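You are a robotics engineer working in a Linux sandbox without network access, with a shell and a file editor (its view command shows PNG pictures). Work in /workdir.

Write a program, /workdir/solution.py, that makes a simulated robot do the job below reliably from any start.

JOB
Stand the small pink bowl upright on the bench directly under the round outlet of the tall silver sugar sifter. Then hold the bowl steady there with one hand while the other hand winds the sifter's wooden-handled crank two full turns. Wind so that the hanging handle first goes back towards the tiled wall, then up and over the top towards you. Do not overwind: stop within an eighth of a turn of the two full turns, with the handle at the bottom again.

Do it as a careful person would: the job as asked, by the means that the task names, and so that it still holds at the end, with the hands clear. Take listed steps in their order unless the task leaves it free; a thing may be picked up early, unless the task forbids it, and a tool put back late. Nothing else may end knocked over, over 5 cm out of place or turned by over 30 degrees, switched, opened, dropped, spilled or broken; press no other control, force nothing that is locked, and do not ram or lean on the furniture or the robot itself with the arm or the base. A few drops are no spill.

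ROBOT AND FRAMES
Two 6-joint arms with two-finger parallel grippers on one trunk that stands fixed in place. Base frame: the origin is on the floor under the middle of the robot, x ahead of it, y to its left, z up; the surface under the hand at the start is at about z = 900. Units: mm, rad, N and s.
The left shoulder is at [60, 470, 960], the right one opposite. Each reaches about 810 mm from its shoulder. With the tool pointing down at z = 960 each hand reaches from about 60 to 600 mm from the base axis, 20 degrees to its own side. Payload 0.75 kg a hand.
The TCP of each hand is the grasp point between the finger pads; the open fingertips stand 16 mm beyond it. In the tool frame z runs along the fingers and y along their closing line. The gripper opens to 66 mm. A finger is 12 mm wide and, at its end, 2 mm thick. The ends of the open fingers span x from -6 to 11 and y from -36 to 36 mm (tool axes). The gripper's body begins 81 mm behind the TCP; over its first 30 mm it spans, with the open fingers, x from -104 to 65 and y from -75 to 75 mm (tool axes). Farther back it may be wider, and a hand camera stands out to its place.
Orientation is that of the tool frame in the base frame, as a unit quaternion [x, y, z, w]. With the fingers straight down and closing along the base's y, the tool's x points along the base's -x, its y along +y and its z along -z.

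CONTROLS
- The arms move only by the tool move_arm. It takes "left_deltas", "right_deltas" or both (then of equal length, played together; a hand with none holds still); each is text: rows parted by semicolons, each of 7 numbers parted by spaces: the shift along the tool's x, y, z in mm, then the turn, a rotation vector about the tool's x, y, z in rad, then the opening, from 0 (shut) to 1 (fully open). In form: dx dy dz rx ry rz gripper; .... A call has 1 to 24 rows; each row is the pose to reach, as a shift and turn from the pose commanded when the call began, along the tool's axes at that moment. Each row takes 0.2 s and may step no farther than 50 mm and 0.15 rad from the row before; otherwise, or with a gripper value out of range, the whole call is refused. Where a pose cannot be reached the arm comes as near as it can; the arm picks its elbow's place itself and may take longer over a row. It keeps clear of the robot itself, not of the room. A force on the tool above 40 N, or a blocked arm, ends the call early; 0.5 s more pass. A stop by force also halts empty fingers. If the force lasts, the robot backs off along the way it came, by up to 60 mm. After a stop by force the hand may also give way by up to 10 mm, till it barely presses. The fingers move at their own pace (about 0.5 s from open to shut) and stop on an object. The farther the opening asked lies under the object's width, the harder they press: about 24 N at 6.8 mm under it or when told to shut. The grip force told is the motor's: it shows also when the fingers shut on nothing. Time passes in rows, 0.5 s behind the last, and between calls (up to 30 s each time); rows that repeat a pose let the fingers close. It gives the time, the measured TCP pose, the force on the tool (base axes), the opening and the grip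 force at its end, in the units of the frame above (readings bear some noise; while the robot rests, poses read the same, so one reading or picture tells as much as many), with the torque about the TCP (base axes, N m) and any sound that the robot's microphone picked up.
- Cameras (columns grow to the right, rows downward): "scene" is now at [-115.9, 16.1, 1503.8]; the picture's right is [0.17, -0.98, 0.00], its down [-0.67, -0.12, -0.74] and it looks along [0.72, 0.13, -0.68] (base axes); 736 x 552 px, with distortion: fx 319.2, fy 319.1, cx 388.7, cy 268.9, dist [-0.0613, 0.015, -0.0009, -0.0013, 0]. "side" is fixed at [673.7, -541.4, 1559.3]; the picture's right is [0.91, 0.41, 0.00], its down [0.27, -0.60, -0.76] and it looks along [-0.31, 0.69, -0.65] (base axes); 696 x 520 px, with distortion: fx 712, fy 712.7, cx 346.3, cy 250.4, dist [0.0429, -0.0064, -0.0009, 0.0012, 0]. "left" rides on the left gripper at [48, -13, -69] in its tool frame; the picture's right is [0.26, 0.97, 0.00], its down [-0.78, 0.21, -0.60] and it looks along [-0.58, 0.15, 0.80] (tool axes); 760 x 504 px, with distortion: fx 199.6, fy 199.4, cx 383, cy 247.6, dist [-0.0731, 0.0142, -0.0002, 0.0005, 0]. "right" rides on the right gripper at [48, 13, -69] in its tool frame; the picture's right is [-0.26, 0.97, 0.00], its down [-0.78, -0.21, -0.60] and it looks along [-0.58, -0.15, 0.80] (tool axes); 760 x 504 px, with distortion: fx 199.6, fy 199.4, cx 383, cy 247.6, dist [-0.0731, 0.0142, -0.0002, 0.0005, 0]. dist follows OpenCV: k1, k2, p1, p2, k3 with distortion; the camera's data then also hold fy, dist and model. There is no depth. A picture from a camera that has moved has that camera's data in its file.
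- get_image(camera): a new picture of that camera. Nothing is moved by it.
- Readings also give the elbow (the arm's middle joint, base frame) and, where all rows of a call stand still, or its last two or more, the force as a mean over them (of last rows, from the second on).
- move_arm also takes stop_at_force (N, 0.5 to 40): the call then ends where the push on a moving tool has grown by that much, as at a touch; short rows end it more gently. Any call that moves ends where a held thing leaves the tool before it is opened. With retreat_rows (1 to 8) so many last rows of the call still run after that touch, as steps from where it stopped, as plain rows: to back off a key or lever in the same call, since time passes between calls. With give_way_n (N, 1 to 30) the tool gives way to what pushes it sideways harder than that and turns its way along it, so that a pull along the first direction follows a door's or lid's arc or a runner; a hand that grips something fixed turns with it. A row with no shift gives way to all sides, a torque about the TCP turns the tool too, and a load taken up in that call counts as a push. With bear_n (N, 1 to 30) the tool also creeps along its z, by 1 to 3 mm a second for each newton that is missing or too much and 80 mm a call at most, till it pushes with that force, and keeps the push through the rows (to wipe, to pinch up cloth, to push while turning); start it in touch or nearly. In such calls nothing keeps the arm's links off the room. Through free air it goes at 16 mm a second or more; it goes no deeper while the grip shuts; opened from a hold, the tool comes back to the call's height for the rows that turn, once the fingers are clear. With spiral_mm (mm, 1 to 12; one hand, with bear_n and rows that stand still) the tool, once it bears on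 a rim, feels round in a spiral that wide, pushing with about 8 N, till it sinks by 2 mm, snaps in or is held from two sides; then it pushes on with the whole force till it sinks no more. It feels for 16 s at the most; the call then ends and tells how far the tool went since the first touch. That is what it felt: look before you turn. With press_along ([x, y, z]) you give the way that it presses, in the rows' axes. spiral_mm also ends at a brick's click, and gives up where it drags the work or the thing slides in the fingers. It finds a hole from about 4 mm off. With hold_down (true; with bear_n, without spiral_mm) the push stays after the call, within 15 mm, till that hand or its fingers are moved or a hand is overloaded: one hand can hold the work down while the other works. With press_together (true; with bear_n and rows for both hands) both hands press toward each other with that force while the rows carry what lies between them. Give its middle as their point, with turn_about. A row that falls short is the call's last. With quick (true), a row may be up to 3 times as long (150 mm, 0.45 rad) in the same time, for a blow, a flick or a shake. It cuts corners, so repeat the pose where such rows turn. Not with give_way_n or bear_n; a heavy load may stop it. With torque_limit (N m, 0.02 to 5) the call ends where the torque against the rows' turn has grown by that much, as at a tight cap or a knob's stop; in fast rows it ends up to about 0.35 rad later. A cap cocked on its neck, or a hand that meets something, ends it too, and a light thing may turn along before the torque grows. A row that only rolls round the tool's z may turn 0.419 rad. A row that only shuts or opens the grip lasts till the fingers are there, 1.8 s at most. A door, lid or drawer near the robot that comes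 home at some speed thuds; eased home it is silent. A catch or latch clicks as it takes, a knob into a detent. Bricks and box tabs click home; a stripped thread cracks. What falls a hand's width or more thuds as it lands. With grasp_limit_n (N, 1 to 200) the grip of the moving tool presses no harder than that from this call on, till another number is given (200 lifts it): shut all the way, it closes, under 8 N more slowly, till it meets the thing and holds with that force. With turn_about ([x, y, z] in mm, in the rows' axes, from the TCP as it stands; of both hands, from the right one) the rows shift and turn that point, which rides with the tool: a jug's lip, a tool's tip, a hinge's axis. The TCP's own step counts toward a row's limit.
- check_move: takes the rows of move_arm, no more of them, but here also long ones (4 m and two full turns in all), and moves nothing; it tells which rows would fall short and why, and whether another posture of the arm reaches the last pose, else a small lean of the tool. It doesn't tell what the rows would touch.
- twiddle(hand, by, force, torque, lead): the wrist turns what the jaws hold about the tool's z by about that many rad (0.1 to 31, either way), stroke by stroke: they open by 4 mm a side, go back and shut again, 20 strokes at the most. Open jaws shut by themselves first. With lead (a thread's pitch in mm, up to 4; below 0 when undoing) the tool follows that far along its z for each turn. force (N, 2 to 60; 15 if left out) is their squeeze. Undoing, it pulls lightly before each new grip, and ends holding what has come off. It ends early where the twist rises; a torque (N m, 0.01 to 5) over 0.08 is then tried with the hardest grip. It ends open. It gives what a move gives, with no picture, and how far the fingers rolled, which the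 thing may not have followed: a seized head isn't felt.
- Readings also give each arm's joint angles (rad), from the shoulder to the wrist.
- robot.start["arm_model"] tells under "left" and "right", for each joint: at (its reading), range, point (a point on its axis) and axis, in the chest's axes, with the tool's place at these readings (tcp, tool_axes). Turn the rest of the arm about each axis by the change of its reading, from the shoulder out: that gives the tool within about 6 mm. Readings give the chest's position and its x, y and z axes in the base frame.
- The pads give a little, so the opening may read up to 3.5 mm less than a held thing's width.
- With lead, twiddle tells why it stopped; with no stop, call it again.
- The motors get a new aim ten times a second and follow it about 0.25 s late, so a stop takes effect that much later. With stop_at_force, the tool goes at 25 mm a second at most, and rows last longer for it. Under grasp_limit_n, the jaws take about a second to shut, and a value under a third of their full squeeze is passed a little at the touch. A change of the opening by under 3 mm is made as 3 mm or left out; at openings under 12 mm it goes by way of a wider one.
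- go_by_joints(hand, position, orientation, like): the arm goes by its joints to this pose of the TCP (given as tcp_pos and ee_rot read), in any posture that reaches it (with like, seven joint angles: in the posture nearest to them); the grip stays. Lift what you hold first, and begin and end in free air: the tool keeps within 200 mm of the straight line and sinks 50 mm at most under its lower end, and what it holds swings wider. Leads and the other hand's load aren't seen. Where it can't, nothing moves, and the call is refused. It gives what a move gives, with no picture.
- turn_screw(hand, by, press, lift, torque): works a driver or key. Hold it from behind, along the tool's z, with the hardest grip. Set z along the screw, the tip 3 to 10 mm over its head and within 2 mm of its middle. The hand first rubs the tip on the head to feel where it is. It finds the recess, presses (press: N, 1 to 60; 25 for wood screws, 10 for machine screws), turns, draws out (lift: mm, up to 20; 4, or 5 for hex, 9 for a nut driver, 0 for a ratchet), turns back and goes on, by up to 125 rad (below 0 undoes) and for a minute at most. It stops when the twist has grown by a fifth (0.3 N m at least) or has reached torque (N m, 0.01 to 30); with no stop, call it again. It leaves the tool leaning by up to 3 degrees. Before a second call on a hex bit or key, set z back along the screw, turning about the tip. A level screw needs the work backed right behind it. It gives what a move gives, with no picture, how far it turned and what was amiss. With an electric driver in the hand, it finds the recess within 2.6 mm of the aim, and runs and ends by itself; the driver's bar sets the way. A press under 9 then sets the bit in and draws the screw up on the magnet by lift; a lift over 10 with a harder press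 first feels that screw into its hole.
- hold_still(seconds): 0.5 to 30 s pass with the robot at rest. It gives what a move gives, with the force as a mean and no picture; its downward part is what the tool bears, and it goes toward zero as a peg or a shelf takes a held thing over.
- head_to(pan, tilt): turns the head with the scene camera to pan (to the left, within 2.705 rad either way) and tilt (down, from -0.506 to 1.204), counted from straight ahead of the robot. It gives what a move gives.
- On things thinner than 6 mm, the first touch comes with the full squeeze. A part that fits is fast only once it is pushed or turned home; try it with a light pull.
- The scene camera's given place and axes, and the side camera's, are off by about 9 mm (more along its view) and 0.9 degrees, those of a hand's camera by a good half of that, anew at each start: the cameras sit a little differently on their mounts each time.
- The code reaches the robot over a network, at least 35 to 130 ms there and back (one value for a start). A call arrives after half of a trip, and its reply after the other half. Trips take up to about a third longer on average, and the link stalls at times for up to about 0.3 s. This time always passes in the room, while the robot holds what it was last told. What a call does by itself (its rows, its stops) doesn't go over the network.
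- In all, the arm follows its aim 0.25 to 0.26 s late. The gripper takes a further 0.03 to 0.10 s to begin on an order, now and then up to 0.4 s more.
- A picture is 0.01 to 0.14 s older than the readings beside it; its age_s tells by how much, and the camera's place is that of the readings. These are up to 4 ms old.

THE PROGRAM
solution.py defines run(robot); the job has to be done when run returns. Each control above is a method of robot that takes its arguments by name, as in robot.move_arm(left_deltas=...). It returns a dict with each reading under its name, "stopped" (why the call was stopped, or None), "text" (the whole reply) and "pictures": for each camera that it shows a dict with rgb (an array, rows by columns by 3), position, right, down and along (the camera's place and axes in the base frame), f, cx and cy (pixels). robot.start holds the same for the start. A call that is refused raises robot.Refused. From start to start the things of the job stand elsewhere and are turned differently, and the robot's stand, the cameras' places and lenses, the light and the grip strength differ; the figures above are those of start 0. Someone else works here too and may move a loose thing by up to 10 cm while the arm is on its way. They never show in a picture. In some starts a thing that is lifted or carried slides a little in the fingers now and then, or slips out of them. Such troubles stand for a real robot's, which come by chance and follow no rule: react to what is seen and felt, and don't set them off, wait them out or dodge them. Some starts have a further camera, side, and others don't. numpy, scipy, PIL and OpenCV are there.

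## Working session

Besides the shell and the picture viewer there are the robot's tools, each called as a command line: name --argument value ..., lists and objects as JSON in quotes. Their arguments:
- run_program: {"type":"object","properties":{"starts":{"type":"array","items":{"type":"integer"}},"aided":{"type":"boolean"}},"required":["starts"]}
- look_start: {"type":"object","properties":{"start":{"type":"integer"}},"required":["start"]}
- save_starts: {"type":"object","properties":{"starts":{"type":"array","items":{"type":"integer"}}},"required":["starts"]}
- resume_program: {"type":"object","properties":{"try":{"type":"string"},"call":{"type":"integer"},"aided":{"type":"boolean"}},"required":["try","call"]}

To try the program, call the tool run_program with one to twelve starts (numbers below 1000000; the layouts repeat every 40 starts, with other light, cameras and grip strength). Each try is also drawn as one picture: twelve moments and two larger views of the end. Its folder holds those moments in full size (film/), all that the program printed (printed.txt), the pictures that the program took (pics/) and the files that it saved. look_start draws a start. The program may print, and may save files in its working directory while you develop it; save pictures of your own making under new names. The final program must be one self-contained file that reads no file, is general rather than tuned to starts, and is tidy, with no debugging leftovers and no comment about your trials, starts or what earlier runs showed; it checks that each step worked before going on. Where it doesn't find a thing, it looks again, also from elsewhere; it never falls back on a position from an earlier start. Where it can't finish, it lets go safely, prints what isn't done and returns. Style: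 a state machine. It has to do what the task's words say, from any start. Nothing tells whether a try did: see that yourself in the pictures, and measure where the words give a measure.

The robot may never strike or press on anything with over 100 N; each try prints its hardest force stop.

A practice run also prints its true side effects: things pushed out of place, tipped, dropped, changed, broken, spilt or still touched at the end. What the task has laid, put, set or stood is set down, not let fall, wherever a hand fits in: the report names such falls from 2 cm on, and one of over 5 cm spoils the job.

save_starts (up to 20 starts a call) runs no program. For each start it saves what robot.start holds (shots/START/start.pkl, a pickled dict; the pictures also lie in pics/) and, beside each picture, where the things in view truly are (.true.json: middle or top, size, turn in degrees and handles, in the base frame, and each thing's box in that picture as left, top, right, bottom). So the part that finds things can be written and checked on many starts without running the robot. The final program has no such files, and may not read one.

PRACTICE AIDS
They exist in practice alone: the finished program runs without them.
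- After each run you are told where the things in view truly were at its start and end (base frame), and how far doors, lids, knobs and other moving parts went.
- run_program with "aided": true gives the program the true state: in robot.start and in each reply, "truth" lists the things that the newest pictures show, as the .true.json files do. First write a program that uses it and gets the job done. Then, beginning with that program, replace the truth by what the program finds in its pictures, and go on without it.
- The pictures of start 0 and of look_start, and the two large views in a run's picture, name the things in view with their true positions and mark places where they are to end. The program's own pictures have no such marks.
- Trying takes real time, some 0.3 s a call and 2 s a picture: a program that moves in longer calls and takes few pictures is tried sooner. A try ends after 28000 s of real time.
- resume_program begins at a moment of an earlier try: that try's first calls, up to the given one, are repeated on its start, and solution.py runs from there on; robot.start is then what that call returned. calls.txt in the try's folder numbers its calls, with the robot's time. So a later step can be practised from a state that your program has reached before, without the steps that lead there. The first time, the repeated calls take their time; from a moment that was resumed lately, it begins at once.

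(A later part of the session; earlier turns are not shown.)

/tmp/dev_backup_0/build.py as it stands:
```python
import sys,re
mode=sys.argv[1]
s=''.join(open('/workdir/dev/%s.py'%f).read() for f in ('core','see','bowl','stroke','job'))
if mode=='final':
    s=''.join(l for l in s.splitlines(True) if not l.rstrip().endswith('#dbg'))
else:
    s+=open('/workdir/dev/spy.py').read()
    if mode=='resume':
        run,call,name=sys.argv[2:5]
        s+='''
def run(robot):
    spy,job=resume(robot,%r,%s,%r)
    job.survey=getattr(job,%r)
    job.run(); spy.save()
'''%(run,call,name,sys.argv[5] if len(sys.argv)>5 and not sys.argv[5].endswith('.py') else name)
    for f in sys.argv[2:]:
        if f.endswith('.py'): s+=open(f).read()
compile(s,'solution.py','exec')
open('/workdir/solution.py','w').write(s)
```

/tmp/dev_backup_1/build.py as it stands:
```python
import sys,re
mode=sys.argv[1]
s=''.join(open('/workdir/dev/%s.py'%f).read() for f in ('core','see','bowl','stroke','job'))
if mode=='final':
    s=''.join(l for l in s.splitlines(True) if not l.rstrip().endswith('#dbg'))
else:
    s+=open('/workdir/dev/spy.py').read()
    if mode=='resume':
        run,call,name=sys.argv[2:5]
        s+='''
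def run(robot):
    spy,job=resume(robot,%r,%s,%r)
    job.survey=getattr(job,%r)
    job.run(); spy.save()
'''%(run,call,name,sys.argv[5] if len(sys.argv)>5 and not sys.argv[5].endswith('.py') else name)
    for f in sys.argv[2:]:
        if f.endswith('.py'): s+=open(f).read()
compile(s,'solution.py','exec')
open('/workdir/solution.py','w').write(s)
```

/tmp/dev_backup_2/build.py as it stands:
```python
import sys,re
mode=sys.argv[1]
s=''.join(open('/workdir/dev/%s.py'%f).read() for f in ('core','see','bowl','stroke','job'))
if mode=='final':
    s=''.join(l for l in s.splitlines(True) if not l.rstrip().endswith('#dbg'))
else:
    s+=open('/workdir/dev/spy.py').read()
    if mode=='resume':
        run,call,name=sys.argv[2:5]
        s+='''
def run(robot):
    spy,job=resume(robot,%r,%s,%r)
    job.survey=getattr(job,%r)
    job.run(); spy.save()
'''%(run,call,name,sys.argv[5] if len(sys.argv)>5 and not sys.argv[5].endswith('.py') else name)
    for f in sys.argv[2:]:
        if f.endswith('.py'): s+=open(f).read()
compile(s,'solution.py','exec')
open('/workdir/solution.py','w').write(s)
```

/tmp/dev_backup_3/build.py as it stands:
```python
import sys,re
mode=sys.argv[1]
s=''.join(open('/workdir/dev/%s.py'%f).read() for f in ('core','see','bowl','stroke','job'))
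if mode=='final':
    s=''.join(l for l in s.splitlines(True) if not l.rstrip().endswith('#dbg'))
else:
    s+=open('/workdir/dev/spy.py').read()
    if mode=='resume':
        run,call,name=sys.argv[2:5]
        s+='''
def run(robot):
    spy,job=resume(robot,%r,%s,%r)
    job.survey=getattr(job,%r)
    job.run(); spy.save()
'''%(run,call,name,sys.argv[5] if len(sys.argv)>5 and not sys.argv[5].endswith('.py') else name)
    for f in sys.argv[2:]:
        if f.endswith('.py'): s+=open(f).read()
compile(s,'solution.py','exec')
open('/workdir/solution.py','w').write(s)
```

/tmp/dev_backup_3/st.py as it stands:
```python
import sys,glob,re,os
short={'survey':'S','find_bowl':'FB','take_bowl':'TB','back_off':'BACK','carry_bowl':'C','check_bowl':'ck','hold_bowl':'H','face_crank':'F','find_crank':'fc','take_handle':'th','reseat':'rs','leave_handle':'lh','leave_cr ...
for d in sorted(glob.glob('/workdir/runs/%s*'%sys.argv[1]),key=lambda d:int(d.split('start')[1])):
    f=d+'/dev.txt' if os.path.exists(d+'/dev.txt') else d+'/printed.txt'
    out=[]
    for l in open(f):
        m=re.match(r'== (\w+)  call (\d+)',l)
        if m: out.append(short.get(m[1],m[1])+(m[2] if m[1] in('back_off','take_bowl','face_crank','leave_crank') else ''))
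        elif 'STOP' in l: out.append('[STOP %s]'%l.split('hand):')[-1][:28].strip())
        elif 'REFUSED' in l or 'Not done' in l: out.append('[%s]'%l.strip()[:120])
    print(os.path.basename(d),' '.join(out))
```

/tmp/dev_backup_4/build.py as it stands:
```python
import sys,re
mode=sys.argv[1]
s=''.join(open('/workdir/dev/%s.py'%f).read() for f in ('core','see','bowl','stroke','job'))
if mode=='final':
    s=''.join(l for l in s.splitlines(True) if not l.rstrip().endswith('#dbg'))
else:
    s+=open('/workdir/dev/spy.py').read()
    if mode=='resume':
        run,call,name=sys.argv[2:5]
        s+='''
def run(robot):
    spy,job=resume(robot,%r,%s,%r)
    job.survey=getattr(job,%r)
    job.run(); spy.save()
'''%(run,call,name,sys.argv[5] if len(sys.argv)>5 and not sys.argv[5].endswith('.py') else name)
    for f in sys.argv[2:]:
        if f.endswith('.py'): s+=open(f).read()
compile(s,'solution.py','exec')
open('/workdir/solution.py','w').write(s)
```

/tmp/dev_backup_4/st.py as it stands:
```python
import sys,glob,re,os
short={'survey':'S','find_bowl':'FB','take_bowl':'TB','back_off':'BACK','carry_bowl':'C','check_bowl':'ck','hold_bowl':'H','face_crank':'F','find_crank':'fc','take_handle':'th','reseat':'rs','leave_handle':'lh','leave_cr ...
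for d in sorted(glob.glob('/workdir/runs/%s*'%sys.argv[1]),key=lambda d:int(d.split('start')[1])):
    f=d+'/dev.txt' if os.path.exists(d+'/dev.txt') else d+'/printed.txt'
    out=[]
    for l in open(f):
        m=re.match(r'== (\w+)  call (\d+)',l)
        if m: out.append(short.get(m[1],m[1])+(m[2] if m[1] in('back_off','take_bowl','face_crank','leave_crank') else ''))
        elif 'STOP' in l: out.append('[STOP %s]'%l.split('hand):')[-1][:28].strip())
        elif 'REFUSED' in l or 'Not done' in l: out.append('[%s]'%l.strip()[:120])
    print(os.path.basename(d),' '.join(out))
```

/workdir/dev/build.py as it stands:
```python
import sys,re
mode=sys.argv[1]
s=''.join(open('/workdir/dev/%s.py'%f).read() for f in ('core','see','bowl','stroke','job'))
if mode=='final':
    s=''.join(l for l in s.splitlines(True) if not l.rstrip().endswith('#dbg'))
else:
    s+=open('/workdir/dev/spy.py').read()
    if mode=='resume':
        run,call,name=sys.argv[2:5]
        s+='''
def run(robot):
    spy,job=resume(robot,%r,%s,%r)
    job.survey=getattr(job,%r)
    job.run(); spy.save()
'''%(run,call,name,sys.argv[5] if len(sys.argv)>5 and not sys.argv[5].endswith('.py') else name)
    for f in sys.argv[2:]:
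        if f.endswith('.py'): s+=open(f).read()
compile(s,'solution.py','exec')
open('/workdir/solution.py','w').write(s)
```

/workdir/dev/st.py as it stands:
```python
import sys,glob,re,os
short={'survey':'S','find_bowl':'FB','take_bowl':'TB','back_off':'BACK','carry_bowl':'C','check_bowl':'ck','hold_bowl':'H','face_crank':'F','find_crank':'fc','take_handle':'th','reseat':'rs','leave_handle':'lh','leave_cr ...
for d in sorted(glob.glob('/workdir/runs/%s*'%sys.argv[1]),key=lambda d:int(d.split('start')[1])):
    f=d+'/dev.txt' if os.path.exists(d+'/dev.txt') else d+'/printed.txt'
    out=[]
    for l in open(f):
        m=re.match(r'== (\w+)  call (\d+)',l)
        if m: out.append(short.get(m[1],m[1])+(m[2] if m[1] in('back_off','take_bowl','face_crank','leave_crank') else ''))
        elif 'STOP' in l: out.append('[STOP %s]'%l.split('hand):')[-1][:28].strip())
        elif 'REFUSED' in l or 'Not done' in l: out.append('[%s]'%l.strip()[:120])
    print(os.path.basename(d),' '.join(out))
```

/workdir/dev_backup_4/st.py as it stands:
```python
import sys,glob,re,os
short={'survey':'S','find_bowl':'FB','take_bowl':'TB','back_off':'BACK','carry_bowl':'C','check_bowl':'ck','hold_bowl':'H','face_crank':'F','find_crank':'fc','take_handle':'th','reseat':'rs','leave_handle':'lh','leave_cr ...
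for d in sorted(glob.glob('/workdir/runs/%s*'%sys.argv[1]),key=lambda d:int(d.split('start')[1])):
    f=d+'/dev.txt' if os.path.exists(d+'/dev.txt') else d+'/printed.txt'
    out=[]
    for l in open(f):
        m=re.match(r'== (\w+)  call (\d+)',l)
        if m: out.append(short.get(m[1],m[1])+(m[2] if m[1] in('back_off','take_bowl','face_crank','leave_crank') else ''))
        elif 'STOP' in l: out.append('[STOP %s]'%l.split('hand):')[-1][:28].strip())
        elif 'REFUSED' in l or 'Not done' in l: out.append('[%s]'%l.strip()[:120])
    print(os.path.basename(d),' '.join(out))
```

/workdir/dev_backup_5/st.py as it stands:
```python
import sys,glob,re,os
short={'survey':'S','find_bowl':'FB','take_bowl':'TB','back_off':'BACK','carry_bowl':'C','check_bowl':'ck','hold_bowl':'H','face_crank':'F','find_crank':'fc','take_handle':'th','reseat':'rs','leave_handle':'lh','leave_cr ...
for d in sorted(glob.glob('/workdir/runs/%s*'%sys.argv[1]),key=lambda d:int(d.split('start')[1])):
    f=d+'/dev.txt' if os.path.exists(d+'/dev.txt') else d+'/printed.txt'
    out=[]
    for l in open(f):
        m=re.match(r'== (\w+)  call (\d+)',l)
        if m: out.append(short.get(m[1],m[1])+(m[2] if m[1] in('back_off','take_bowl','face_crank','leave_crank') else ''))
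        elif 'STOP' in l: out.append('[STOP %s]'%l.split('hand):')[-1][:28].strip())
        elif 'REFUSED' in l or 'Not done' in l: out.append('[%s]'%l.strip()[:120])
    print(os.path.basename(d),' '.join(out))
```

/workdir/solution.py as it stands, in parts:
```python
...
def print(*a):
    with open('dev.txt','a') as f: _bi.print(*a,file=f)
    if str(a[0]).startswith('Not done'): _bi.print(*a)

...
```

```bash
cd /workdir; python dev/st.py 044; python dev/misses.py 044 | sed 's/ err\[[^]]*\]//g; s/ c0\.[0-9]*//g'
```

```text
044_start1003 S FB TB20 TB22 C ck TB47 C ck H F70 BACK70 TB74 H F86 ck H F98 END
044_start1008 S FB TB21 C ck TB45 C ck H F74 BACK74 TB78 H F90 ck H F105 END
044_start1011 S FB TB21 TB27 C ck TB49 C ck H F70 BACK70 TB74 H F84 ck H F102 END
044_start1020 S FB TB20 C ck TB37 C ck TB59 C ck H F96 BACK96 TB100 H F119 ck H F132 END
044_start1033 S FB TB20 C ck H F44 BACK44 TB48 H F57 ck H F69 END
044_start1043 S FB TB21 C ck H F51 BACK51 TB55 H F67 ck H F79 END
044_start1063 S FB TB20 C [STOP the force on the tool passe] [STOP the force on the tool passe] ck H F54 BACK54 TB58 H F70 ck H F82 END
044_start1103 S FB TB17 C [STOP the force on the tool passe] [STOP the force on the tool passe] ck H F47 BACK47 TB51 H F60 ck H F74 END
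044_start1003 C true[ 0. -2.] t0 g30 | H true[ 1. -4.] t1 g9 | H true[ 0. -6.] t0 g6 | H true[ 1. -1.] t0 g6 | C true[ 1. -1.] t0 g30 | H true[ 2. -3.] t3 g8 END [ 1. -2.]
044_start1008 C true[ 1. -5.] t0 g30 | H true[ 2. -3.] t0 g3 | H true[ 0. -6.] t0 g3 | H true[ 0. -1.] t1 g3 | C true[ 0. -2.] t0 g31 | H true[ 1. -2.] t3 g4 END [ 0. -1.]
044_start1011 C true[ 1. -8.] t0 g30 | H true[-1.  0.] t2 g3 | H true[ 2. -4.] t6 g5 | C true[ 0. -2.] t0 g30 | H true[ 3. -5.] t4 g6 | H true[-3.  0.] t3 g5 END [-4.  1.]
044_start1020 C true[  0. -12.] t0 g30 | H true[  0. -13.] t2 g7 | H true[-1.  1.] t2 g6 | H true[-6.  1.] t0 g5 | H true[-3.  4.] t3 g4 | H true[3. 0.] t3 g4 | C true[2. 1.] t0 g30 | H true[1. 0.] t0 g4 END [1. 0.]
044_start1033 C true[-4.  0.] t0 g30 | H true[-1. -2.] t4 g5 | H true[-4. -2.] t0 g4 | C true[-4. -2.] t0 g30 | H true[-3. -1.] t2 g5 END [-4. -1.]
044_start1043 C true[-1. -2.] t0 g30 | H true[ 7. -3.] t1 g4 | H true[ 1. -1.] t1 g4 | H true[-1. -4.] t1 g4 | H true[0. 0.] t1 g4 | C true[ 0. -1.] t0 g30 | H true[ 2. -2.] t5 g4 END [2. 0.]
044_start1063 C true[-2.  0.] t0 g30 | H true[-2.  1.] t1 g7 | H true[-4.  0.] t0 g7 | H true[-1.  0.] t0 g7 | C true[-2.  1.] t0 g30 | H true[-2.  0.] t0 g8 END [-2.  0.]
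044_start1103 C true[-12.  -1.] t0 g30 | H true[-8.  0.] t2 g8 | H true[1. 1.] t3 g8 | H true[-3.  0.] t2 g8 | C true[-2.  1.] t0 g31 | H true[-5.  0.] t1 g8 | H true[-1.  0.] t1 g8 END [-1.  0.]
free 16 [-0.8 -0.5] [0.7 0.9] 2.451530134426253
pinched 35 [-0.7  0.2] [0.6 1.4] 4.177319714841085
```

```bash
cd /workdir; python dev/build.py final; cp solution.py dev/final_v2.txt; wc -l solution.py; grep -n "print\|#\|open(\|truth\|note_\|_true" solution.py; python -m pyflakes solution.py 2>&1 | head; awk 'length>120' solution.py; python -c "
import importlib.util as u
s=u.spec_from_file_location('s','solution.py'); m=u.module_from_spec(s); s.loader.exec_module(m); print('ok', m.run)"; rm -rf __pycache__; sed -n '/^class Job/,/def __init__/p;/def take_bowl/,/def withdraw/p;/def hold_bowl/,/def change_hands/p' solution.py; tail -5 solution.py
```

```text
1250 solution.py
51:    # Per joint: yield (rad / N m), sag (rad / N m of weight), friction (rad, rad / N m).
440:# The sifter about the spot on the bench under its outlet, the crank about its axle, the bowl about its foot.
816:    SKIM = 4.0  # The right hand's camera passes under the drum and leaves room for no more.
842:            print("Not done: %s. The crank has gone %.0f of %.0f degrees." % (self.problem, self.angle, self.TURNS))
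python3.13: No module named pyflakes
ok <function run at 0x7f03cea8c900>
class Job:
    """The job as a state machine: each state is a method that returns the next one."""

    READY = np.array([0.64, -0.49, 1.96, -0.1, 1.06, -2.8])
    REST = np.array([0.37, -0.3, 2.43, -0.28, -0.6, 1.79])
    GAZES = [(0.08, 0.65), (-0.15, 0.75), (0.3, 0.75)]
    GATE = np.array([-125.0, -20.0, 0.0])
    DIPS = (36, 39, 42, 45)
    NEAR = 14.0
    SHALLOW = 8.0
    LIFT = 12.0
    SKIM = 4.0  # The right hand's camera passes under the drum and leaves room for no more.
    TURNS = 720.0
    DRIVE = 4.5
    CAGE = 31.0

    def __init__(self, robot):
    def take_bowl(self):
        """Come down on the rim in stages, looking again at each, and pinch it."""
        arm, spot = self.hand, self.eye.spot
        offset = (self.bowl - spot)[:2]
        along = np.clip(offset @ self.GATE[:2] / (self.GATE @ self.GATE), 0, 1)
        self.homing = np.linalg.norm(offset - along * self.GATE[:2]) < 25
        if self.homing:
            self.dip = choose_dip(arm, np.linspace(self.bowl, spot, 4), spot, self.DIPS, 8)
        else:
            self.dip = choose_dip(arm, np.linspace(self.bowl, spot + self.GATE, 4), spot, range(35, 61, 5), 20)
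        if self.dip is None:
            return self.give_up("the bowl or its place is out of reach")
        arm.opening, in_place = 30, np.linalg.norm(self.miss) < self.NEAR
        for back, reach in ((100, 150), (42, 120), (self.SHALLOW if in_place else 0, 60)):
            if not arm.settle(*rim_pose(arm, self.bowl, self.dip, back), 2 + back / 20, 10 + back / 5):
                return self.back_off
            moved = self.watch(reach)
            if moved is None:
                return self.back_off
            if moved > 12 + 0.2 * back:
                self.withdraw()
                return self.take_bowl
        if in_place:
            return self.hold_bowl
        position, frame = rim_pose(arm, self.bowl, self.dip)
        if np.linalg.norm(position - arm.position) > 2.5:
            arm.settle(position, frame, 1.5)
        arm.grip(0, 20)
        return self.carry_bowl if 1 < arm.gap < 12 else self.back_off

    def withdraw(self):
    def hold_bowl(self):
        """Pinch the rim of the standing bowl lightly, and slide it the last bit of the way."""
        arm = self.hand
        arm.grip(0, 10)
        if arm.gap <= 1:
            arm.grip(30)
            arm.settle(*rim_pose(arm, self.bowl, self.dip, self.SHALLOW), 2, 4)
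            arm.grip(0, 10)
        for nudges in range(4):
            arm.stay()
            moved, self.hold = self.watch(30, standing=True), arm.gap
            if moved is None or moved > 15 or not 1 < self.hold < 14:
                break
            if np.linalg.norm(self.miss) < 5 + 2 * nudges:
                return self.face_crank if arm is self.left else self.change_hands
            arm.settle(arm.position + self.miss, arm.forward(arm.goal)[1], 2, 4)
            self.bowl = self.bowl + self.miss
        return self.back_off

    def change_hands(self):
        self.retire()


def run(robot):
    Job(robot).run()
```

run_program --starts '[92,93,94,95,96,97,98,99,100,101,102,103]'

```text
start 92: the program ran to its end; ended at 95 s after 82 calls; force stops 0; side effects: none; picture: runs/045_start92/film.png
truly, at the start (base frame, mm): small bowl middle [500.0, 113.0, 928.0], turned 13.0 degrees; sugar sifter stand top [690.0, 120.0, 900.0], turned -180.0 degrees; sugar sifter crank middle [690.0, 35.0, 1033.0], turned to 0.0 degrees (shut 0.0, open 360.0); poppy seed tin lid middle [490.0, 670.0, 1010.0], turned -90.0 degrees; egg wash bowl middle [490.0, -100.0, 920.0], turned 180.0 degrees; poppy seed tin middle [490.0, 670.0, 950.0], turned -90.0 degrees; chilled pie in its tin middle [612.0, -100.0, 915.0], turned 180.0 degrees; bread roll middle [460.0, 950.0, 917.0]; jam filler lever middle [658.0, 797.0, 1108.0], turned to -0.0 degrees (shut 0.0, open 45.0)
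truly, at the end (base frame, mm): small bowl middle [690.0, 119.0, 928.0], turned 37.0 degrees; sugar sifter stand top [690.0, 120.0, 900.0], turned -180.0 degrees; sugar sifter crank middle [690.0, 35.0, 1033.0], turned to 0.0 degrees (shut 0.0, open 360.0); dough ball middle [810.0, -280.0, 919.0]; glazing brush middle [785.0, -110.0, 906.0], turned -90.0 degrees; chilled pie in its tin middle [612.0, -100.0, 915.0], turned 180.0 degrees; plum pastry middle [469.0, 310.0, 915.0]; dough ball middle [810.0, -400.0, 920.0]; rolling pin middle [630.0, -400.0, 928.0], turned -90.0 degrees; baking tray middle [840.0, -400.0, 908.0], turned -90.0 degrees; poppy seed mill crank middle [690.0, 445.0, 1033.0], turned to 0.0 degrees (shut 0.0, open 360.0); egg wash bowl middle [490.0, -100.0, 920.0], turned 180.0 degrees; dough ball middle [810.0, -520.0, 919.0]; small steel bowl middle [690.0, 530.0, 930.0], turned 180.0 degrees; nozzle drawer middle [481.0, -300.0, 697.0], slid to 0.0 (shut 0.0, open 370.0)
truly, parts that move: sugar sifter crank turns from 0 (shut) to 360 (open) degrees: 0 at the start, 0 to 0 on the way, 0 at the end; jam filler lever turns from 0 (shut) to 45 (open) degrees: -0 at the start, -0 to -0 on the way, -0 at the end; poppy seed mill crank turns from 0 (shut) to 360 (open) degrees: 0 at the start, 0 to 0 on the way, 0 at the end; nozzle drawer slides from 0 (shut) to 370 (open) mm: 0 at the start, 0 to 0 on the way, 0 at the end
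Not done: the far side of the crank's circle is out of reach, and so is its hub. The crank has gone 1 of 720 degrees.

start 93: the program ran to its end; ended at 348 s after 310 calls; force stops 0; side effects: none; picture: runs/045_start93/film.png
truly, at the start (base frame, mm): small bowl middle [479.0, 102.0, 928.0], turned -119.0 degrees; sugar sifter stand top [640.0, 120.0, 900.0], turned -180.0 degrees; sugar sifter crank middle [640.0, 35.0, 1033.0], turned to 0.0 degrees (shut 0.0, open 360.0); egg wash bowl middle [440.0, -100.0, 920.0], turned 180.0 degrees; plum pastry middle [419.0, 310.0, 915.0]; chilled pie in its tin middle [562.0, -100.0, 915.0], turned 180.0 degrees; poppy seed mill crank middle [640.0, 445.0, 1033.0], turned to 0.0 degrees (shut 0.0, open 360.0)
truly, at the end (base frame, mm): small bowl middle [643.0, 128.0, 928.0], turned -82.0 degrees; sugar sifter stand top [640.0, 120.0, 900.0], turned -180.0 degrees; sugar sifter crank middle [640.0, 35.0, 1033.0], turned to 720.2 degrees (shut 0.0, open 360.0); glazing brush middle [735.0, -110.0, 906.0], turned -90.0 degrees; dough ball middle [760.0, -280.0, 919.0]; plum pastry middle [419.0, 310.0, 915.0]; chilled pie in its tin middle [562.0, -100.0, 915.0], turned 180.0 degrees; dough ball middle [760.0, -400.0, 920.0]; poppy seed mill crank middle [640.0, 445.0, 1033.0], turned to 0.0 degrees (shut 0.0, open 360.0); baking tray middle [790.0, -400.0, 908.0], turned -90.0 degrees; rolling pin middle [580.0, -400.0, 928.0], turned -90.0 degrees; egg wash bowl middle [440.0, -100.0, 920.0], turned 180.0 degrees; dough ball middle [760.0, -520.0, 919.0]; small steel bowl middle [640.0, 530.0, 930.0], turned 180.0 degrees
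truly, parts that move: sugar sifter crank turns from 0 (shut) to 360 (open) degrees: 0 at the start, 0 to 720.2 on the way, 720.2 at the end; poppy seed mill crank turns from 0 (shut) to 360 (open) degrees: 0 at the start, 0 to 0 on the way, 0 at the end; nozzle drawer slides from 0 (shut) to 370 (open) mm: 0 at the start, 0 to 0 on the way, 0 at the end

start 94: the program ran to its end; ended at 222 s after 190 calls; force stops 0; side effects: none; picture: runs/045_start94/film.png
truly, at the start (base frame, mm): small bowl middle [383.0, -18.0, 928.0], turned -61.0 degrees; sugar sifter stand top [590.0, 20.0, 900.0], turned 180.0 degrees; sugar sifter crank middle [590.0, -65.0, 1033.0], turned to 0.0 degrees (shut 0.0, open 360.0); egg wash bowl middle [390.0, -200.0, 920.0], turned 180.0 degrees; plum pastry middle [369.0, 210.0, 915.0]; chilled pie in its tin middle [512.0, -200.0, 915.0], turned 180.0 degrees; poppy seed mill crank middle [590.0, 345.0, 1033.0], turned to 0.0 degrees (shut 0.0, open 360.0); rolling pin middle [530.0, -500.0, 928.0], turned -90.0 degrees
truly, at the end (base frame, mm): small bowl middle [588.0, 22.0, 928.0], turned -46.0 degrees; sugar sifter stand top [590.0, 20.0, 900.0], turned 180.0 degrees; sugar sifter crank middle [592.0, -65.0, 1033.0], turned to 721.5 degrees (shut 0.0, open 360.0); glazing brush middle [685.0, -210.0, 906.0], turned -90.0 degrees; dough ball middle [710.0, -380.0, 919.0]; chilled pie in its tin middle [512.0, -200.0, 915.0], turned 180.0 degrees; plum pastry middle [369.0, 210.0, 915.0]; poppy seed mill crank middle [590.0, 345.0, 1033.0], turned to 0.0 degrees (shut 0.0, open 360.0); dough ball middle [710.0, -500.0, 920.0]; baking tray middle [740.0, -500.0, 908.0], turned -90.0 degrees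; rolling pin middle [530.0, -500.0, 928.0], turned -90.0 degrees; egg wash bowl middle [390.0, -200.0, 920.0], turned 180.0 degrees; small steel bowl middle [590.0, 430.0, 930.0], turned 180.0 degrees; dough ball middle [710.0, -620.0, 919.0]; nozzle drawer middle [381.0, -400.0, 697.0], slid to 0.0 (shut 0.0, open 370.0)
truly, parts that move: sugar sifter crank turns from 0 (shut) to 360 (open) degrees: 0 at the start, 0 to 721.5 on the way, 721.5 at the end; poppy seed mill crank turns from 0 (shut) to 360 (open) degrees: 0 at the start, 0 to 0 on the way, 0 at the end; nozzle drawer slides from 0 (shut) to 370 (open) mm: 0 at the start, 0 to 0 on the way, 0 at the end

start 95: the program ran to its end; ended at 222 s after 205 calls; force stops 0; side effects: none; picture: runs/045_start95/film.png
truly, at the start (base frame, mm): small bowl middle [490.0, 146.0, 928.0], turned 129.0 degrees; sugar sifter stand top [590.0, 20.0, 900.0], turned 180.0 degrees; sugar sifter crank middle [590.0, -65.0, 1033.0], turned to 0.0 degrees (shut 0.0, open 360.0); plum pastry middle [369.0, 210.0, 915.0]; egg wash bowl middle [390.0, -200.0, 920.0], turned 180.0 degrees; chilled pie in its tin middle [512.0, -200.0, 915.0], turned 180.0 degrees; poppy seed mill crank middle [590.0, 345.0, 1033.0], turned to 0.0 degrees (shut 0.0, open 360.0)
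truly, at the end (base frame, mm): small bowl middle [589.0, 23.0, 928.0], turned 134.0 degrees; sugar sifter stand top [590.0, 20.0, 900.0], turned 180.0 degrees; sugar sifter crank middle [592.0, -65.0, 1033.0], turned to 721.7 degrees (shut 0.0, open 360.0); glazing brush middle [685.0, -210.0, 906.0], turned -90.0 degrees; dough ball middle [710.0, -380.0, 919.0]; chilled pie in its tin middle [512.0, -200.0, 915.0], turned 180.0 degrees; plum pastry middle [369.0, 210.0, 915.0]; poppy seed mill crank middle [590.0, 345.0, 1033.0], turned to 0.0 degrees (shut 0.0, open 360.0); dough ball middle [710.0, -500.0, 920.0]; baking tray middle [740.0, -500.0, 908.0], turned -90.0 degrees; rolling pin middle [530.0, -500.0, 928.0], turned -90.0 degrees; egg wash bowl middle [390.0, -200.0, 920.0], turned 180.0 degrees; small steel bowl middle [590.0, 430.0, 930.0], turned 180.0 degrees; dough ball middle [710.0, -620.0, 919.0]; nozzle drawer middle [381.0, -400.0, 697.0], slid to 0.0 (shut 0.0, open 370.0)
truly, parts that move: sugar sifter crank turns from 0 (shut) to 360 (open) degrees: 0 at the start, 0 to 721.7 on the way, 721.7 at the end; poppy seed mill crank turns from 0 (shut) to 360 (open) degrees: 0 at the start, 0 to 0 on the way, 0 at the end; nozzle drawer slides from 0 (shut) to 370 (open) mm: 0 at the start, 0 to 0 on the way, 0 at the end

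start 96: the program ran to its end; ended at 229 s after 205 calls; force stops 0; side effects: none; picture: runs/045_start96/film.png
truly, at the start (base frame, mm): small bowl middle [351.0, 135.0, 928.0], turned 16.0 degrees; sugar sifter stand top [590.0, 120.0, 900.0], turned 180.0 degrees; sugar sifter crank middle [590.0, 35.0, 1033.0], turned to 0.0 degrees (shut 0.0, open 360.0); egg wash bowl middle [390.0, -100.0, 920.0], turned 180.0 degrees; plum pastry middle [369.0, 310.0, 915.0]; chilled pie in its tin middle [512.0, -100.0, 915.0], turned 180.0 degrees; poppy seed mill crank middle [590.0, 445.0, 1033.0], turned to 0.0 degrees (shut 0.0, open 360.0)
truly, at the end (base frame, mm): small bowl middle [593.0, 123.0, 928.0], turned 43.0 degrees; sugar sifter stand top [590.0, 120.0, 900.0], turned 180.0 degrees; sugar sifter crank middle [591.0, 35.0, 1033.0], turned to 720.4 degrees (shut 0.0, open 360.0); glazing brush middle [685.0, -110.0, 906.0], turned -90.0 degrees; dough ball middle [710.0, -280.0, 919.0]; plum pastry middle [369.0, 310.0, 915.0]; chilled pie in its tin middle [512.0, -100.0, 915.0], turned 180.0 degrees; dough ball middle [710.0, -400.0, 920.0]; poppy seed mill crank middle [590.0, 445.0, 1033.0], turned to 0.0 degrees (shut 0.0, open 360.0); baking tray middle [740.0, -400.0, 908.0], turned -90.0 degrees; rolling pin middle [530.0, -400.0, 928.0], turned -90.0 degrees; egg wash bowl middle [390.0, -100.0, 920.0], turned 180.0 degrees; small steel bowl middle [590.0, 530.0, 930.0], turned 180.0 degrees; dough ball middle [710.0, -520.0, 919.0]
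truly, parts that move: sugar sifter crank turns from 0 (shut) to 360 (open) degrees: 0 at the start, 0 to 720.4 on the way, 720.4 at the end; poppy seed mill crank turns from 0 (shut) to 360 (open) degrees: 0 at the start, 0 to 0 on the way, 0 at the end; nozzle drawer slides from 0 (shut) to 370 (open) mm: 0 at the start, 0 to 0 on the way, 0 at the end

start 97: the program ran to its end; ended at 260 s after 243 calls; force stops 1, the hardest at 40 N; side effects: none; picture: runs/045_start97/film.png
truly, at the start (base frame, mm): small bowl middle [439.0, 63.0, 928.0], turned 22.0 degrees; sugar sifter stand top [640.0, 70.0, 900.0], turned -180.0 degrees; sugar sifter crank middle [640.0, -15.0, 1033.0], turned to 0.0 degrees (shut 0.0, open 360.0); egg wash bowl middle [440.0, -150.0, 920.0], turned 180.0 degrees; plum pastry middle [419.0, 260.0, 915.0]; chilled pie in its tin middle [562.0, -150.0, 915.0], turned 180.0 degrees
truly, at the end (base frame, mm): small bowl middle [642.0, 73.0, 928.0], turned 49.0 degrees; sugar sifter stand top [640.0, 70.0, 900.0], turned -180.0 degrees; sugar sifter crank middle [649.0, -15.0, 1034.0], turned to 727.5 degrees (shut 0.0, open 360.0); glazing brush middle [735.0, -160.0, 906.0], turned -90.0 degrees; dough ball middle [760.0, -330.0, 919.0]; plum pastry middle [419.0, 260.0, 915.0]; chilled pie in its tin middle [562.0, -150.0, 915.0], turned 180.0 degrees; dough ball middle [760.0, -450.0, 920.0]; poppy seed mill crank middle [640.0, 395.0, 1033.0], turned to 0.0 degrees (shut 0.0, open 360.0); baking tray middle [790.0, -450.0, 908.0], turned -90.0 degrees; rolling pin middle [580.0, -450.0, 928.0], turned -90.0 degrees; egg wash bowl middle [440.0, -150.0, 920.0], turned 180.0 degrees; dough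 ball middle [760.0, -570.0, 919.0]; small steel bowl middle [640.0, 480.0, 930.0], turned 180.0 degrees; nozzle drawer middle [431.0, -350.0, 697.0], slid to 0.0 (shut 0.0, open 370.0)
truly, parts that move: sugar sifter crank turns from 0 (shut) to 360 (open) degrees: 0 at the start, 0 to 727.5 on the way, 727.5 at the end; poppy seed mill crank turns from 0 (shut) to 360 (open) degrees: 0 at the start, 0 to 0 on the way, 0 at the end; nozzle drawer slides from 0 (shut) to 370 (open) mm: 0 at the start, 0 to 0 on the way, 0 at the end

start 98: the program ran to its end; ended at 231 s after 216 calls; force stops 0; side effects: none; picture: runs/045_start98/film.png
truly, at the start (base frame, mm): small bowl middle [417.0, 18.0, 928.0], turned -107.0 degrees; sugar sifter stand top [640.0, 70.0, 900.0], turned -180.0 degrees; sugar sifter crank middle [640.0, -15.0, 1033.0], turned to 0.0 degrees (shut 0.0, open 360.0); egg wash bowl middle [440.0, -150.0, 920.0], turned 180.0 degrees; plum pastry middle [419.0, 260.0, 915.0]; chilled pie in its tin middle [562.0, -150.0, 915.0], turned 180.0 degrees
truly, at the end (base frame, mm): small bowl middle [643.0, 73.0, 928.0], turned -86.0 degrees; sugar sifter stand top [640.0, 70.0, 900.0], turned -180.0 degrees; sugar sifter crank middle [644.0, -15.0, 1033.0], turned to 723.3 degrees (shut 0.0, open 360.0); glazing brush middle [735.0, -160.0, 906.0], turned -90.0 degrees; dough ball middle [760.0, -330.0, 919.0]; chilled pie in its tin middle [562.0, -150.0, 915.0], turned 180.0 degrees; plum pastry middle [419.0, 260.0, 915.0]; dough ball middle [760.0, -450.0, 920.0]; poppy seed mill crank middle [640.0, 395.0, 1033.0], turned to 0.0 degrees (shut 0.0, open 360.0); baking tray middle [790.0, -450.0,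 908.0], turned -90.0 degrees; rolling pin middle [580.0, -450.0, 928.0], turned -90.0 degrees; egg wash bowl middle [440.0, -150.0, 920.0], turned 180.0 degrees; dough ball middle [760.0, -570.0, 919.0]; small steel bowl middle [640.0, 480.0, 930.0], turned 180.0 degrees; nozzle drawer middle [431.0, -350.0, 697.0], slid to 0.0 (shut 0.0, open 370.0)
truly, parts that move: sugar sifter crank turns from 0 (shut) to 360 (open) degrees: 0 at the start, 0 to 723.3 on the way, 723.3 at the end; poppy seed mill crank turns from 0 (shut) to 360 (open) degrees: 0 at the start, 0 to 0 on the way, 0 at the end; nozzle drawer slides from 0 (shut) to 370 (open) mm: 0 at the start, 0 to 0 on the way, 0 at the end

start 99: the program ran to its end; ended at 240 s after 219 calls; force stops 0; side effects: none; picture: runs/045_start99/film.png
truly, at the start (base frame, mm): small bowl middle [337.0, 113.0, 928.0], turned 18.0 degrees; sugar sifter stand top [640.0, 70.0, 900.0], turned 180.0 degrees; sugar sifter crank middle [640.0, -15.0, 1033.0], turned to 0.0 degrees (shut 0.0, open 360.0); plum pastry middle [419.0, 260.0, 915.0]; egg wash bowl middle [440.0, -150.0, 920.0], turned 180.0 degrees; chilled pie in its tin middle [562.0, -150.0, 915.0], turned 180.0 degrees; poppy seed mill crank middle [640.0, 395.0, 1033.0], turned to 0.0 degrees (shut 0.0, open 360.0)
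truly, at the end (base frame, mm): small bowl middle [645.0, 69.0, 928.0], turned 46.0 degrees; sugar sifter stand top [640.0, 70.0, 900.0], turned 180.0 degrees; sugar sifter crank middle [644.0, -15.0, 1033.0], turned to 723.7 degrees (shut 0.0, open 360.0); glazing brush middle [735.0, -160.0, 906.0], turned -90.0 degrees; dough ball middle [760.0, -330.0, 919.0]; chilled pie in its tin middle [562.0, -150.0, 915.0], turned 180.0 degrees; plum pastry middle [419.0, 260.0, 915.0]; dough ball middle [760.0, -450.0, 920.0]; baking tray middle [790.0, -450.0, 908.0], turned -90.0 degrees; poppy seed mill crank middle [640.0, 395.0, 1033.0], turned to 0.0 degrees (shut 0.0, open 360.0); rolling pin middle [580.0, -450.0, 928.0], turned -90.0 degrees; egg wash bowl middle [440.0, -150.0, 920.0], turned 180.0 degrees; dough ball middle [760.0, -570.0, 919.0]; small steel bowl middle [640.0, 480.0, 930.0], turned 180.0 degrees; nozzle drawer middle [431.0, -350.0, 697.0], slid to 0.0 (shut 0.0, open 370.0)
truly, parts that move: sugar sifter crank turns from 0 (shut) to 360 (open) degrees: 0 at the start, 0 to 723.7 on the way, 723.7 at the end; poppy seed mill crank turns from 0 (shut) to 360 (open) degrees: 0 at the start, 0 to 0 on the way, 0 at the end; nozzle drawer slides from 0 (shut) to 370 (open) mm: 0 at the start, 0 to 0 on the way, 0 at the end

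start 100: the program ran to its end; ended at 495 s after 432 calls; force stops 0; side effects: none; picture: runs/045_start100/film.png
truly, at the start (base frame, mm): small bowl middle [602.0, 29.0, 928.0], turned -127.0 degrees; sugar sifter stand top [690.0, 70.0, 900.0], turned 180.0 degrees; sugar sifter crank middle [690.0, -15.0, 1033.0], turned to 0.0 degrees (shut 0.0, open 360.0); egg wash bowl middle [490.0, -150.0, 920.0], turned 180.0 degrees; plum pastry middle [469.0, 260.0, 915.0]; chilled pie in its tin middle [612.0, -150.0, 915.0], turned 180.0 degrees
truly, at the end (base frame, mm): small bowl middle [704.0, 73.0, 928.0], turned -76.0 degrees; sugar sifter stand top [690.0, 70.0, 900.0], turned 180.0 degrees; sugar sifter crank middle [689.0, -15.0, 1033.0], turned to 719.0 degrees (shut 0.0, open 360.0); dough ball middle [810.0, -330.0, 919.0]; glazing brush middle [785.0, -160.0, 906.0], turned -90.0 degrees; plum pastry middle [469.0, 260.0, 915.0]; chilled pie in its tin middle [612.0, -150.0, 915.0], turned 180.0 degrees; dough ball middle [810.0, -450.0, 920.0]; baking tray middle [840.0, -450.0, 908.0], turned -90.0 degrees; rolling pin middle [630.0, -450.0, 928.0], turned -90.0 degrees; poppy seed mill crank middle [690.0, 395.0, 1033.0], turned to 0.0 degrees (shut 0.0, open 360.0); egg wash bowl middle [490.0, -150.0, 920.0], turned 180.0 degrees; dough ball middle [810.0, -570.0, 919.0]; small steel bowl middle [690.0, 480.0, 930.0], turned 180.0 degrees; nozzle drawer middle [481.0, -350.0, 697.0], slid to 0.0 (shut 0.0, open 370.0)
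truly, parts that move: sugar sifter crank turns from 0 (shut) to 360 (open) degrees: 0 at the start, -3.1 to 719 on the way, 719 at the end; poppy seed mill crank turns from 0 (shut) to 360 (open) degrees: 0 at the start, 0 to 0 on the way, 0 at the end; nozzle drawer slides from 0 (shut) to 370 (open) mm: 0 at the start, 0 to 0 on the way, 0 at the end

start 101: the program ran to its end; ended at 222 s after 208 calls; force stops 0; side effects: none; picture: runs/045_start101/film.png
truly, at the start (base frame, mm): small bowl middle [385.0, 102.0, 928.0], turned 15.0 degrees; sugar sifter stand top [590.0, 70.0, 900.0], turned -180.0 degrees; sugar sifter crank middle [590.0, -15.0, 1033.0], turned to 0.0 degrees (shut 0.0, open 360.0); egg wash bowl middle [390.0, -150.0, 920.0], turned 180.0 degrees; plum pastry middle [369.0, 260.0, 915.0]; chilled pie in its tin middle [512.0, -150.0, 915.0], turned 180.0 degrees; poppy seed mill crank middle [590.0, 395.0, 1033.0], turned to 0.0 degrees (shut 0.0, open 360.0)
truly, at the end (base frame, mm): small bowl middle [593.0, 68.0, 928.0], turned 40.0 degrees; sugar sifter stand top [590.0, 70.0, 900.0], turned -180.0 degrees; sugar sifter crank middle [591.0, -15.0, 1033.0], turned to 720.5 degrees (shut 0.0, open 360.0); glazing brush middle [685.0, -160.0, 906.0], turned -90.0 degrees; dough ball middle [710.0, -330.0, 919.0]; chilled pie in its tin middle [512.0, -150.0, 915.0], turned 180.0 degrees; plum pastry middle [369.0, 260.0, 915.0]; dough ball middle [710.0, -450.0, 920.0]; poppy seed mill crank middle [590.0, 395.0, 1033.0], turned to 0.0 degrees (shut 0.0, open 360.0); baking tray middle [740.0, -450.0, 908.0], turned -90.0 degrees; rolling pin middle [530.0, -450.0, 928.0], turned -90.0 degrees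; egg wash bowl middle [390.0, -150.0, 920.0], turned 180.0 degrees; small steel bowl middle [590.0, 480.0, 930.0], turned 180.0 degrees; dough ball middle [710.0, -570.0, 919.0]
truly, parts that move: sugar sifter crank turns from 0 (shut) to 360 (open) degrees: 0 at the start, 0 to 720.5 on the way, 720.5 at the end; poppy seed mill crank turns from 0 (shut) to 360 (open) degrees: 0 at the start, 0 to 0 on the way, 0 at the end; nozzle drawer slides from 0 (shut) to 370 (open) mm: 0 at the start, 0 to 0 on the way, 0 at the end

start 102: the program ran to its end; ended at 218 s after 202 calls; force stops 0; side effects: none; picture: runs/045_start102/film.png
truly, at the start (base frame, mm): small bowl middle [390.0, 88.0, 928.0], turned -179.0 degrees; sugar sifter stand top [640.0, 70.0, 900.0], turned 180.0 degrees; sugar sifter crank middle [640.0, -15.0, 1033.0], turned to 0.0 degrees (shut 0.0, open 360.0); egg wash bowl middle [440.0, -150.0, 920.0], turned 180.0 degrees; plum pastry middle [419.0, 260.0, 915.0]; chilled pie in its tin middle [562.0, -150.0, 915.0], turned 180.0 degrees
truly, at the end (base frame, mm): small bowl middle [644.0, 69.0, 928.0], turned -153.0 degrees; sugar sifter stand top [640.0, 70.0, 900.0], turned 180.0 degrees; sugar sifter crank middle [641.0, -15.0, 1033.0], turned to 720.8 degrees (shut 0.0, open 360.0); glazing brush middle [735.0, -160.0, 906.0], turned -90.0 degrees; dough ball middle [760.0, -330.0, 919.0]; chilled pie in its tin middle [562.0, -150.0, 915.0], turned 180.0 degrees; plum pastry middle [419.0, 260.0, 915.0]; dough ball middle [760.0, -450.0, 920.0]; baking tray middle [790.0, -450.0, 908.0], turned -90.0 degrees; poppy seed mill crank middle [640.0, 395.0, 1033.0], turned to 0.0 degrees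 (shut 0.0, open 360.0); rolling pin middle [580.0, -450.0, 928.0], turned -90.0 degrees; egg wash bowl middle [440.0, -150.0, 920.0], turned 180.0 degrees; dough ball middle [760.0, -570.0, 919.0]; small steel bowl middle [640.0, 480.0, 930.0], turned 180.0 degrees; nozzle drawer middle [431.0, -350.0, 697.0], slid to 0.0 (shut 0.0, open 370.0)
truly, parts that move: sugar sifter crank turns from 0 (shut) to 360 (open) degrees: 0 at the start, 0 to 720.8 on the way, 720.8 at the end; poppy seed mill crank turns from 0 (shut) to 360 (open) degrees: 0 at the start, 0 to 0 on the way, 0 at the end; nozzle drawer slides from 0 (shut) to 370 (open) mm: 0 at the start, 0 to 0 on the way, 0 at the end

start 103: the program ran to its end; ended at 1044 s after 866 calls; force stops 0; side effects: none; picture: runs/045_start103/film.png
truly, at the start (base frame, mm): small bowl middle [552.0, 70.0, 928.0], turned 147.0 degrees; sugar sifter stand top [690.0, 70.0, 900.0], turned 180.0 degrees; sugar sifter crank middle [690.0, -15.0, 1033.0], turned to 0.0 degrees (shut 0.0, open 360.0); egg wash bowl middle [490.0, -150.0, 920.0], turned 180.0 degrees; plum pastry middle [469.0, 260.0, 915.0]; chilled pie in its tin middle [612.0, -150.0, 915.0], turned 180.0 degrees
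truly, at the end (base frame, mm): small bowl middle [686.0, 72.0, 928.0], turned 141.0 degrees; sugar sifter stand top [690.0, 70.0, 900.0], turned 180.0 degrees; sugar sifter crank middle [690.0, -15.0, 1033.0], turned to 719.7 degrees (shut 0.0, open 360.0); dough ball middle [810.0, -330.0, 919.0]; glazing brush middle [785.0, -160.0, 906.0], turned -90.0 degrees; plum pastry middle [469.0, 260.0, 915.0]; chilled pie in its tin middle [612.0, -150.0, 915.0], turned 180.0 degrees; dough ball middle [810.0, -450.0, 920.0]; baking tray middle [840.0, -450.0, 908.0], turned -90.0 degrees; rolling pin middle [630.0, -450.0, 928.0], turned -90.0 degrees; poppy seed mill crank middle [690.0, 395.0, 1033.0], turned to 0.0 degrees (shut 0.0, open 360.0); egg wash bowl middle [490.0, -150.0, 920.0], turned 180.0 degrees; dough ball middle [810.0, -570.0, 919.0]; small steel bowl middle [690.0, 480.0, 930.0], turned 180.0 degrees; nozzle drawer middle [481.0, -350.0, 697.0], slid to 0.0 (shut 0.0, open 370.0)
truly, parts that move: sugar sifter crank turns from 0 (shut) to 360 (open) degrees: 0 at the start, -2.5 to 719.9 on the way, 719.7 at the end; poppy seed mill crank turns from 0 (shut) to 360 (open) degrees: 0 at the start, 0 to 0 on the way, 0 at the end; nozzle drawer slides from 0 (shut) to 370 (open) mm: 0 at the start, 0 to 0 on the way, 0 at the end
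```

```bash
cd /workdir; cmp solution.py dev/final_v2.txt && cmp solution.py runs/045_start103/solution.py && echo same; ls runs/045_start103 | head; for s in 92 93 94 95 96 97 98 99 100 101 102 103; do echo "$s: $(cat runs/045_start$s/printed.txt | head -3)"; done; head -5 runs/045_start97/calls.txt | cut -c1-260; grep -n -i "stop" runs/045_start*/calls.txt | cut -c1-300 | head
```

```text
same
calls.txt
film
film.png
pics
printed.txt
solution.py
92: Not done: the far side of the crank's circle is out of reach, and so is its hub. The crank has gone 1 of 720 degrees.
93: 
94: 
95: 
96: 
97: 
98: 
99: 
100: 
101: 
102: 
103: 
1 1.9 s go_by_joints
2 3.0 s go_by_joints
3 4.2 s go_by_joints
4 5.4 s go_by_joints
5 6.5 s go_by_joints
```

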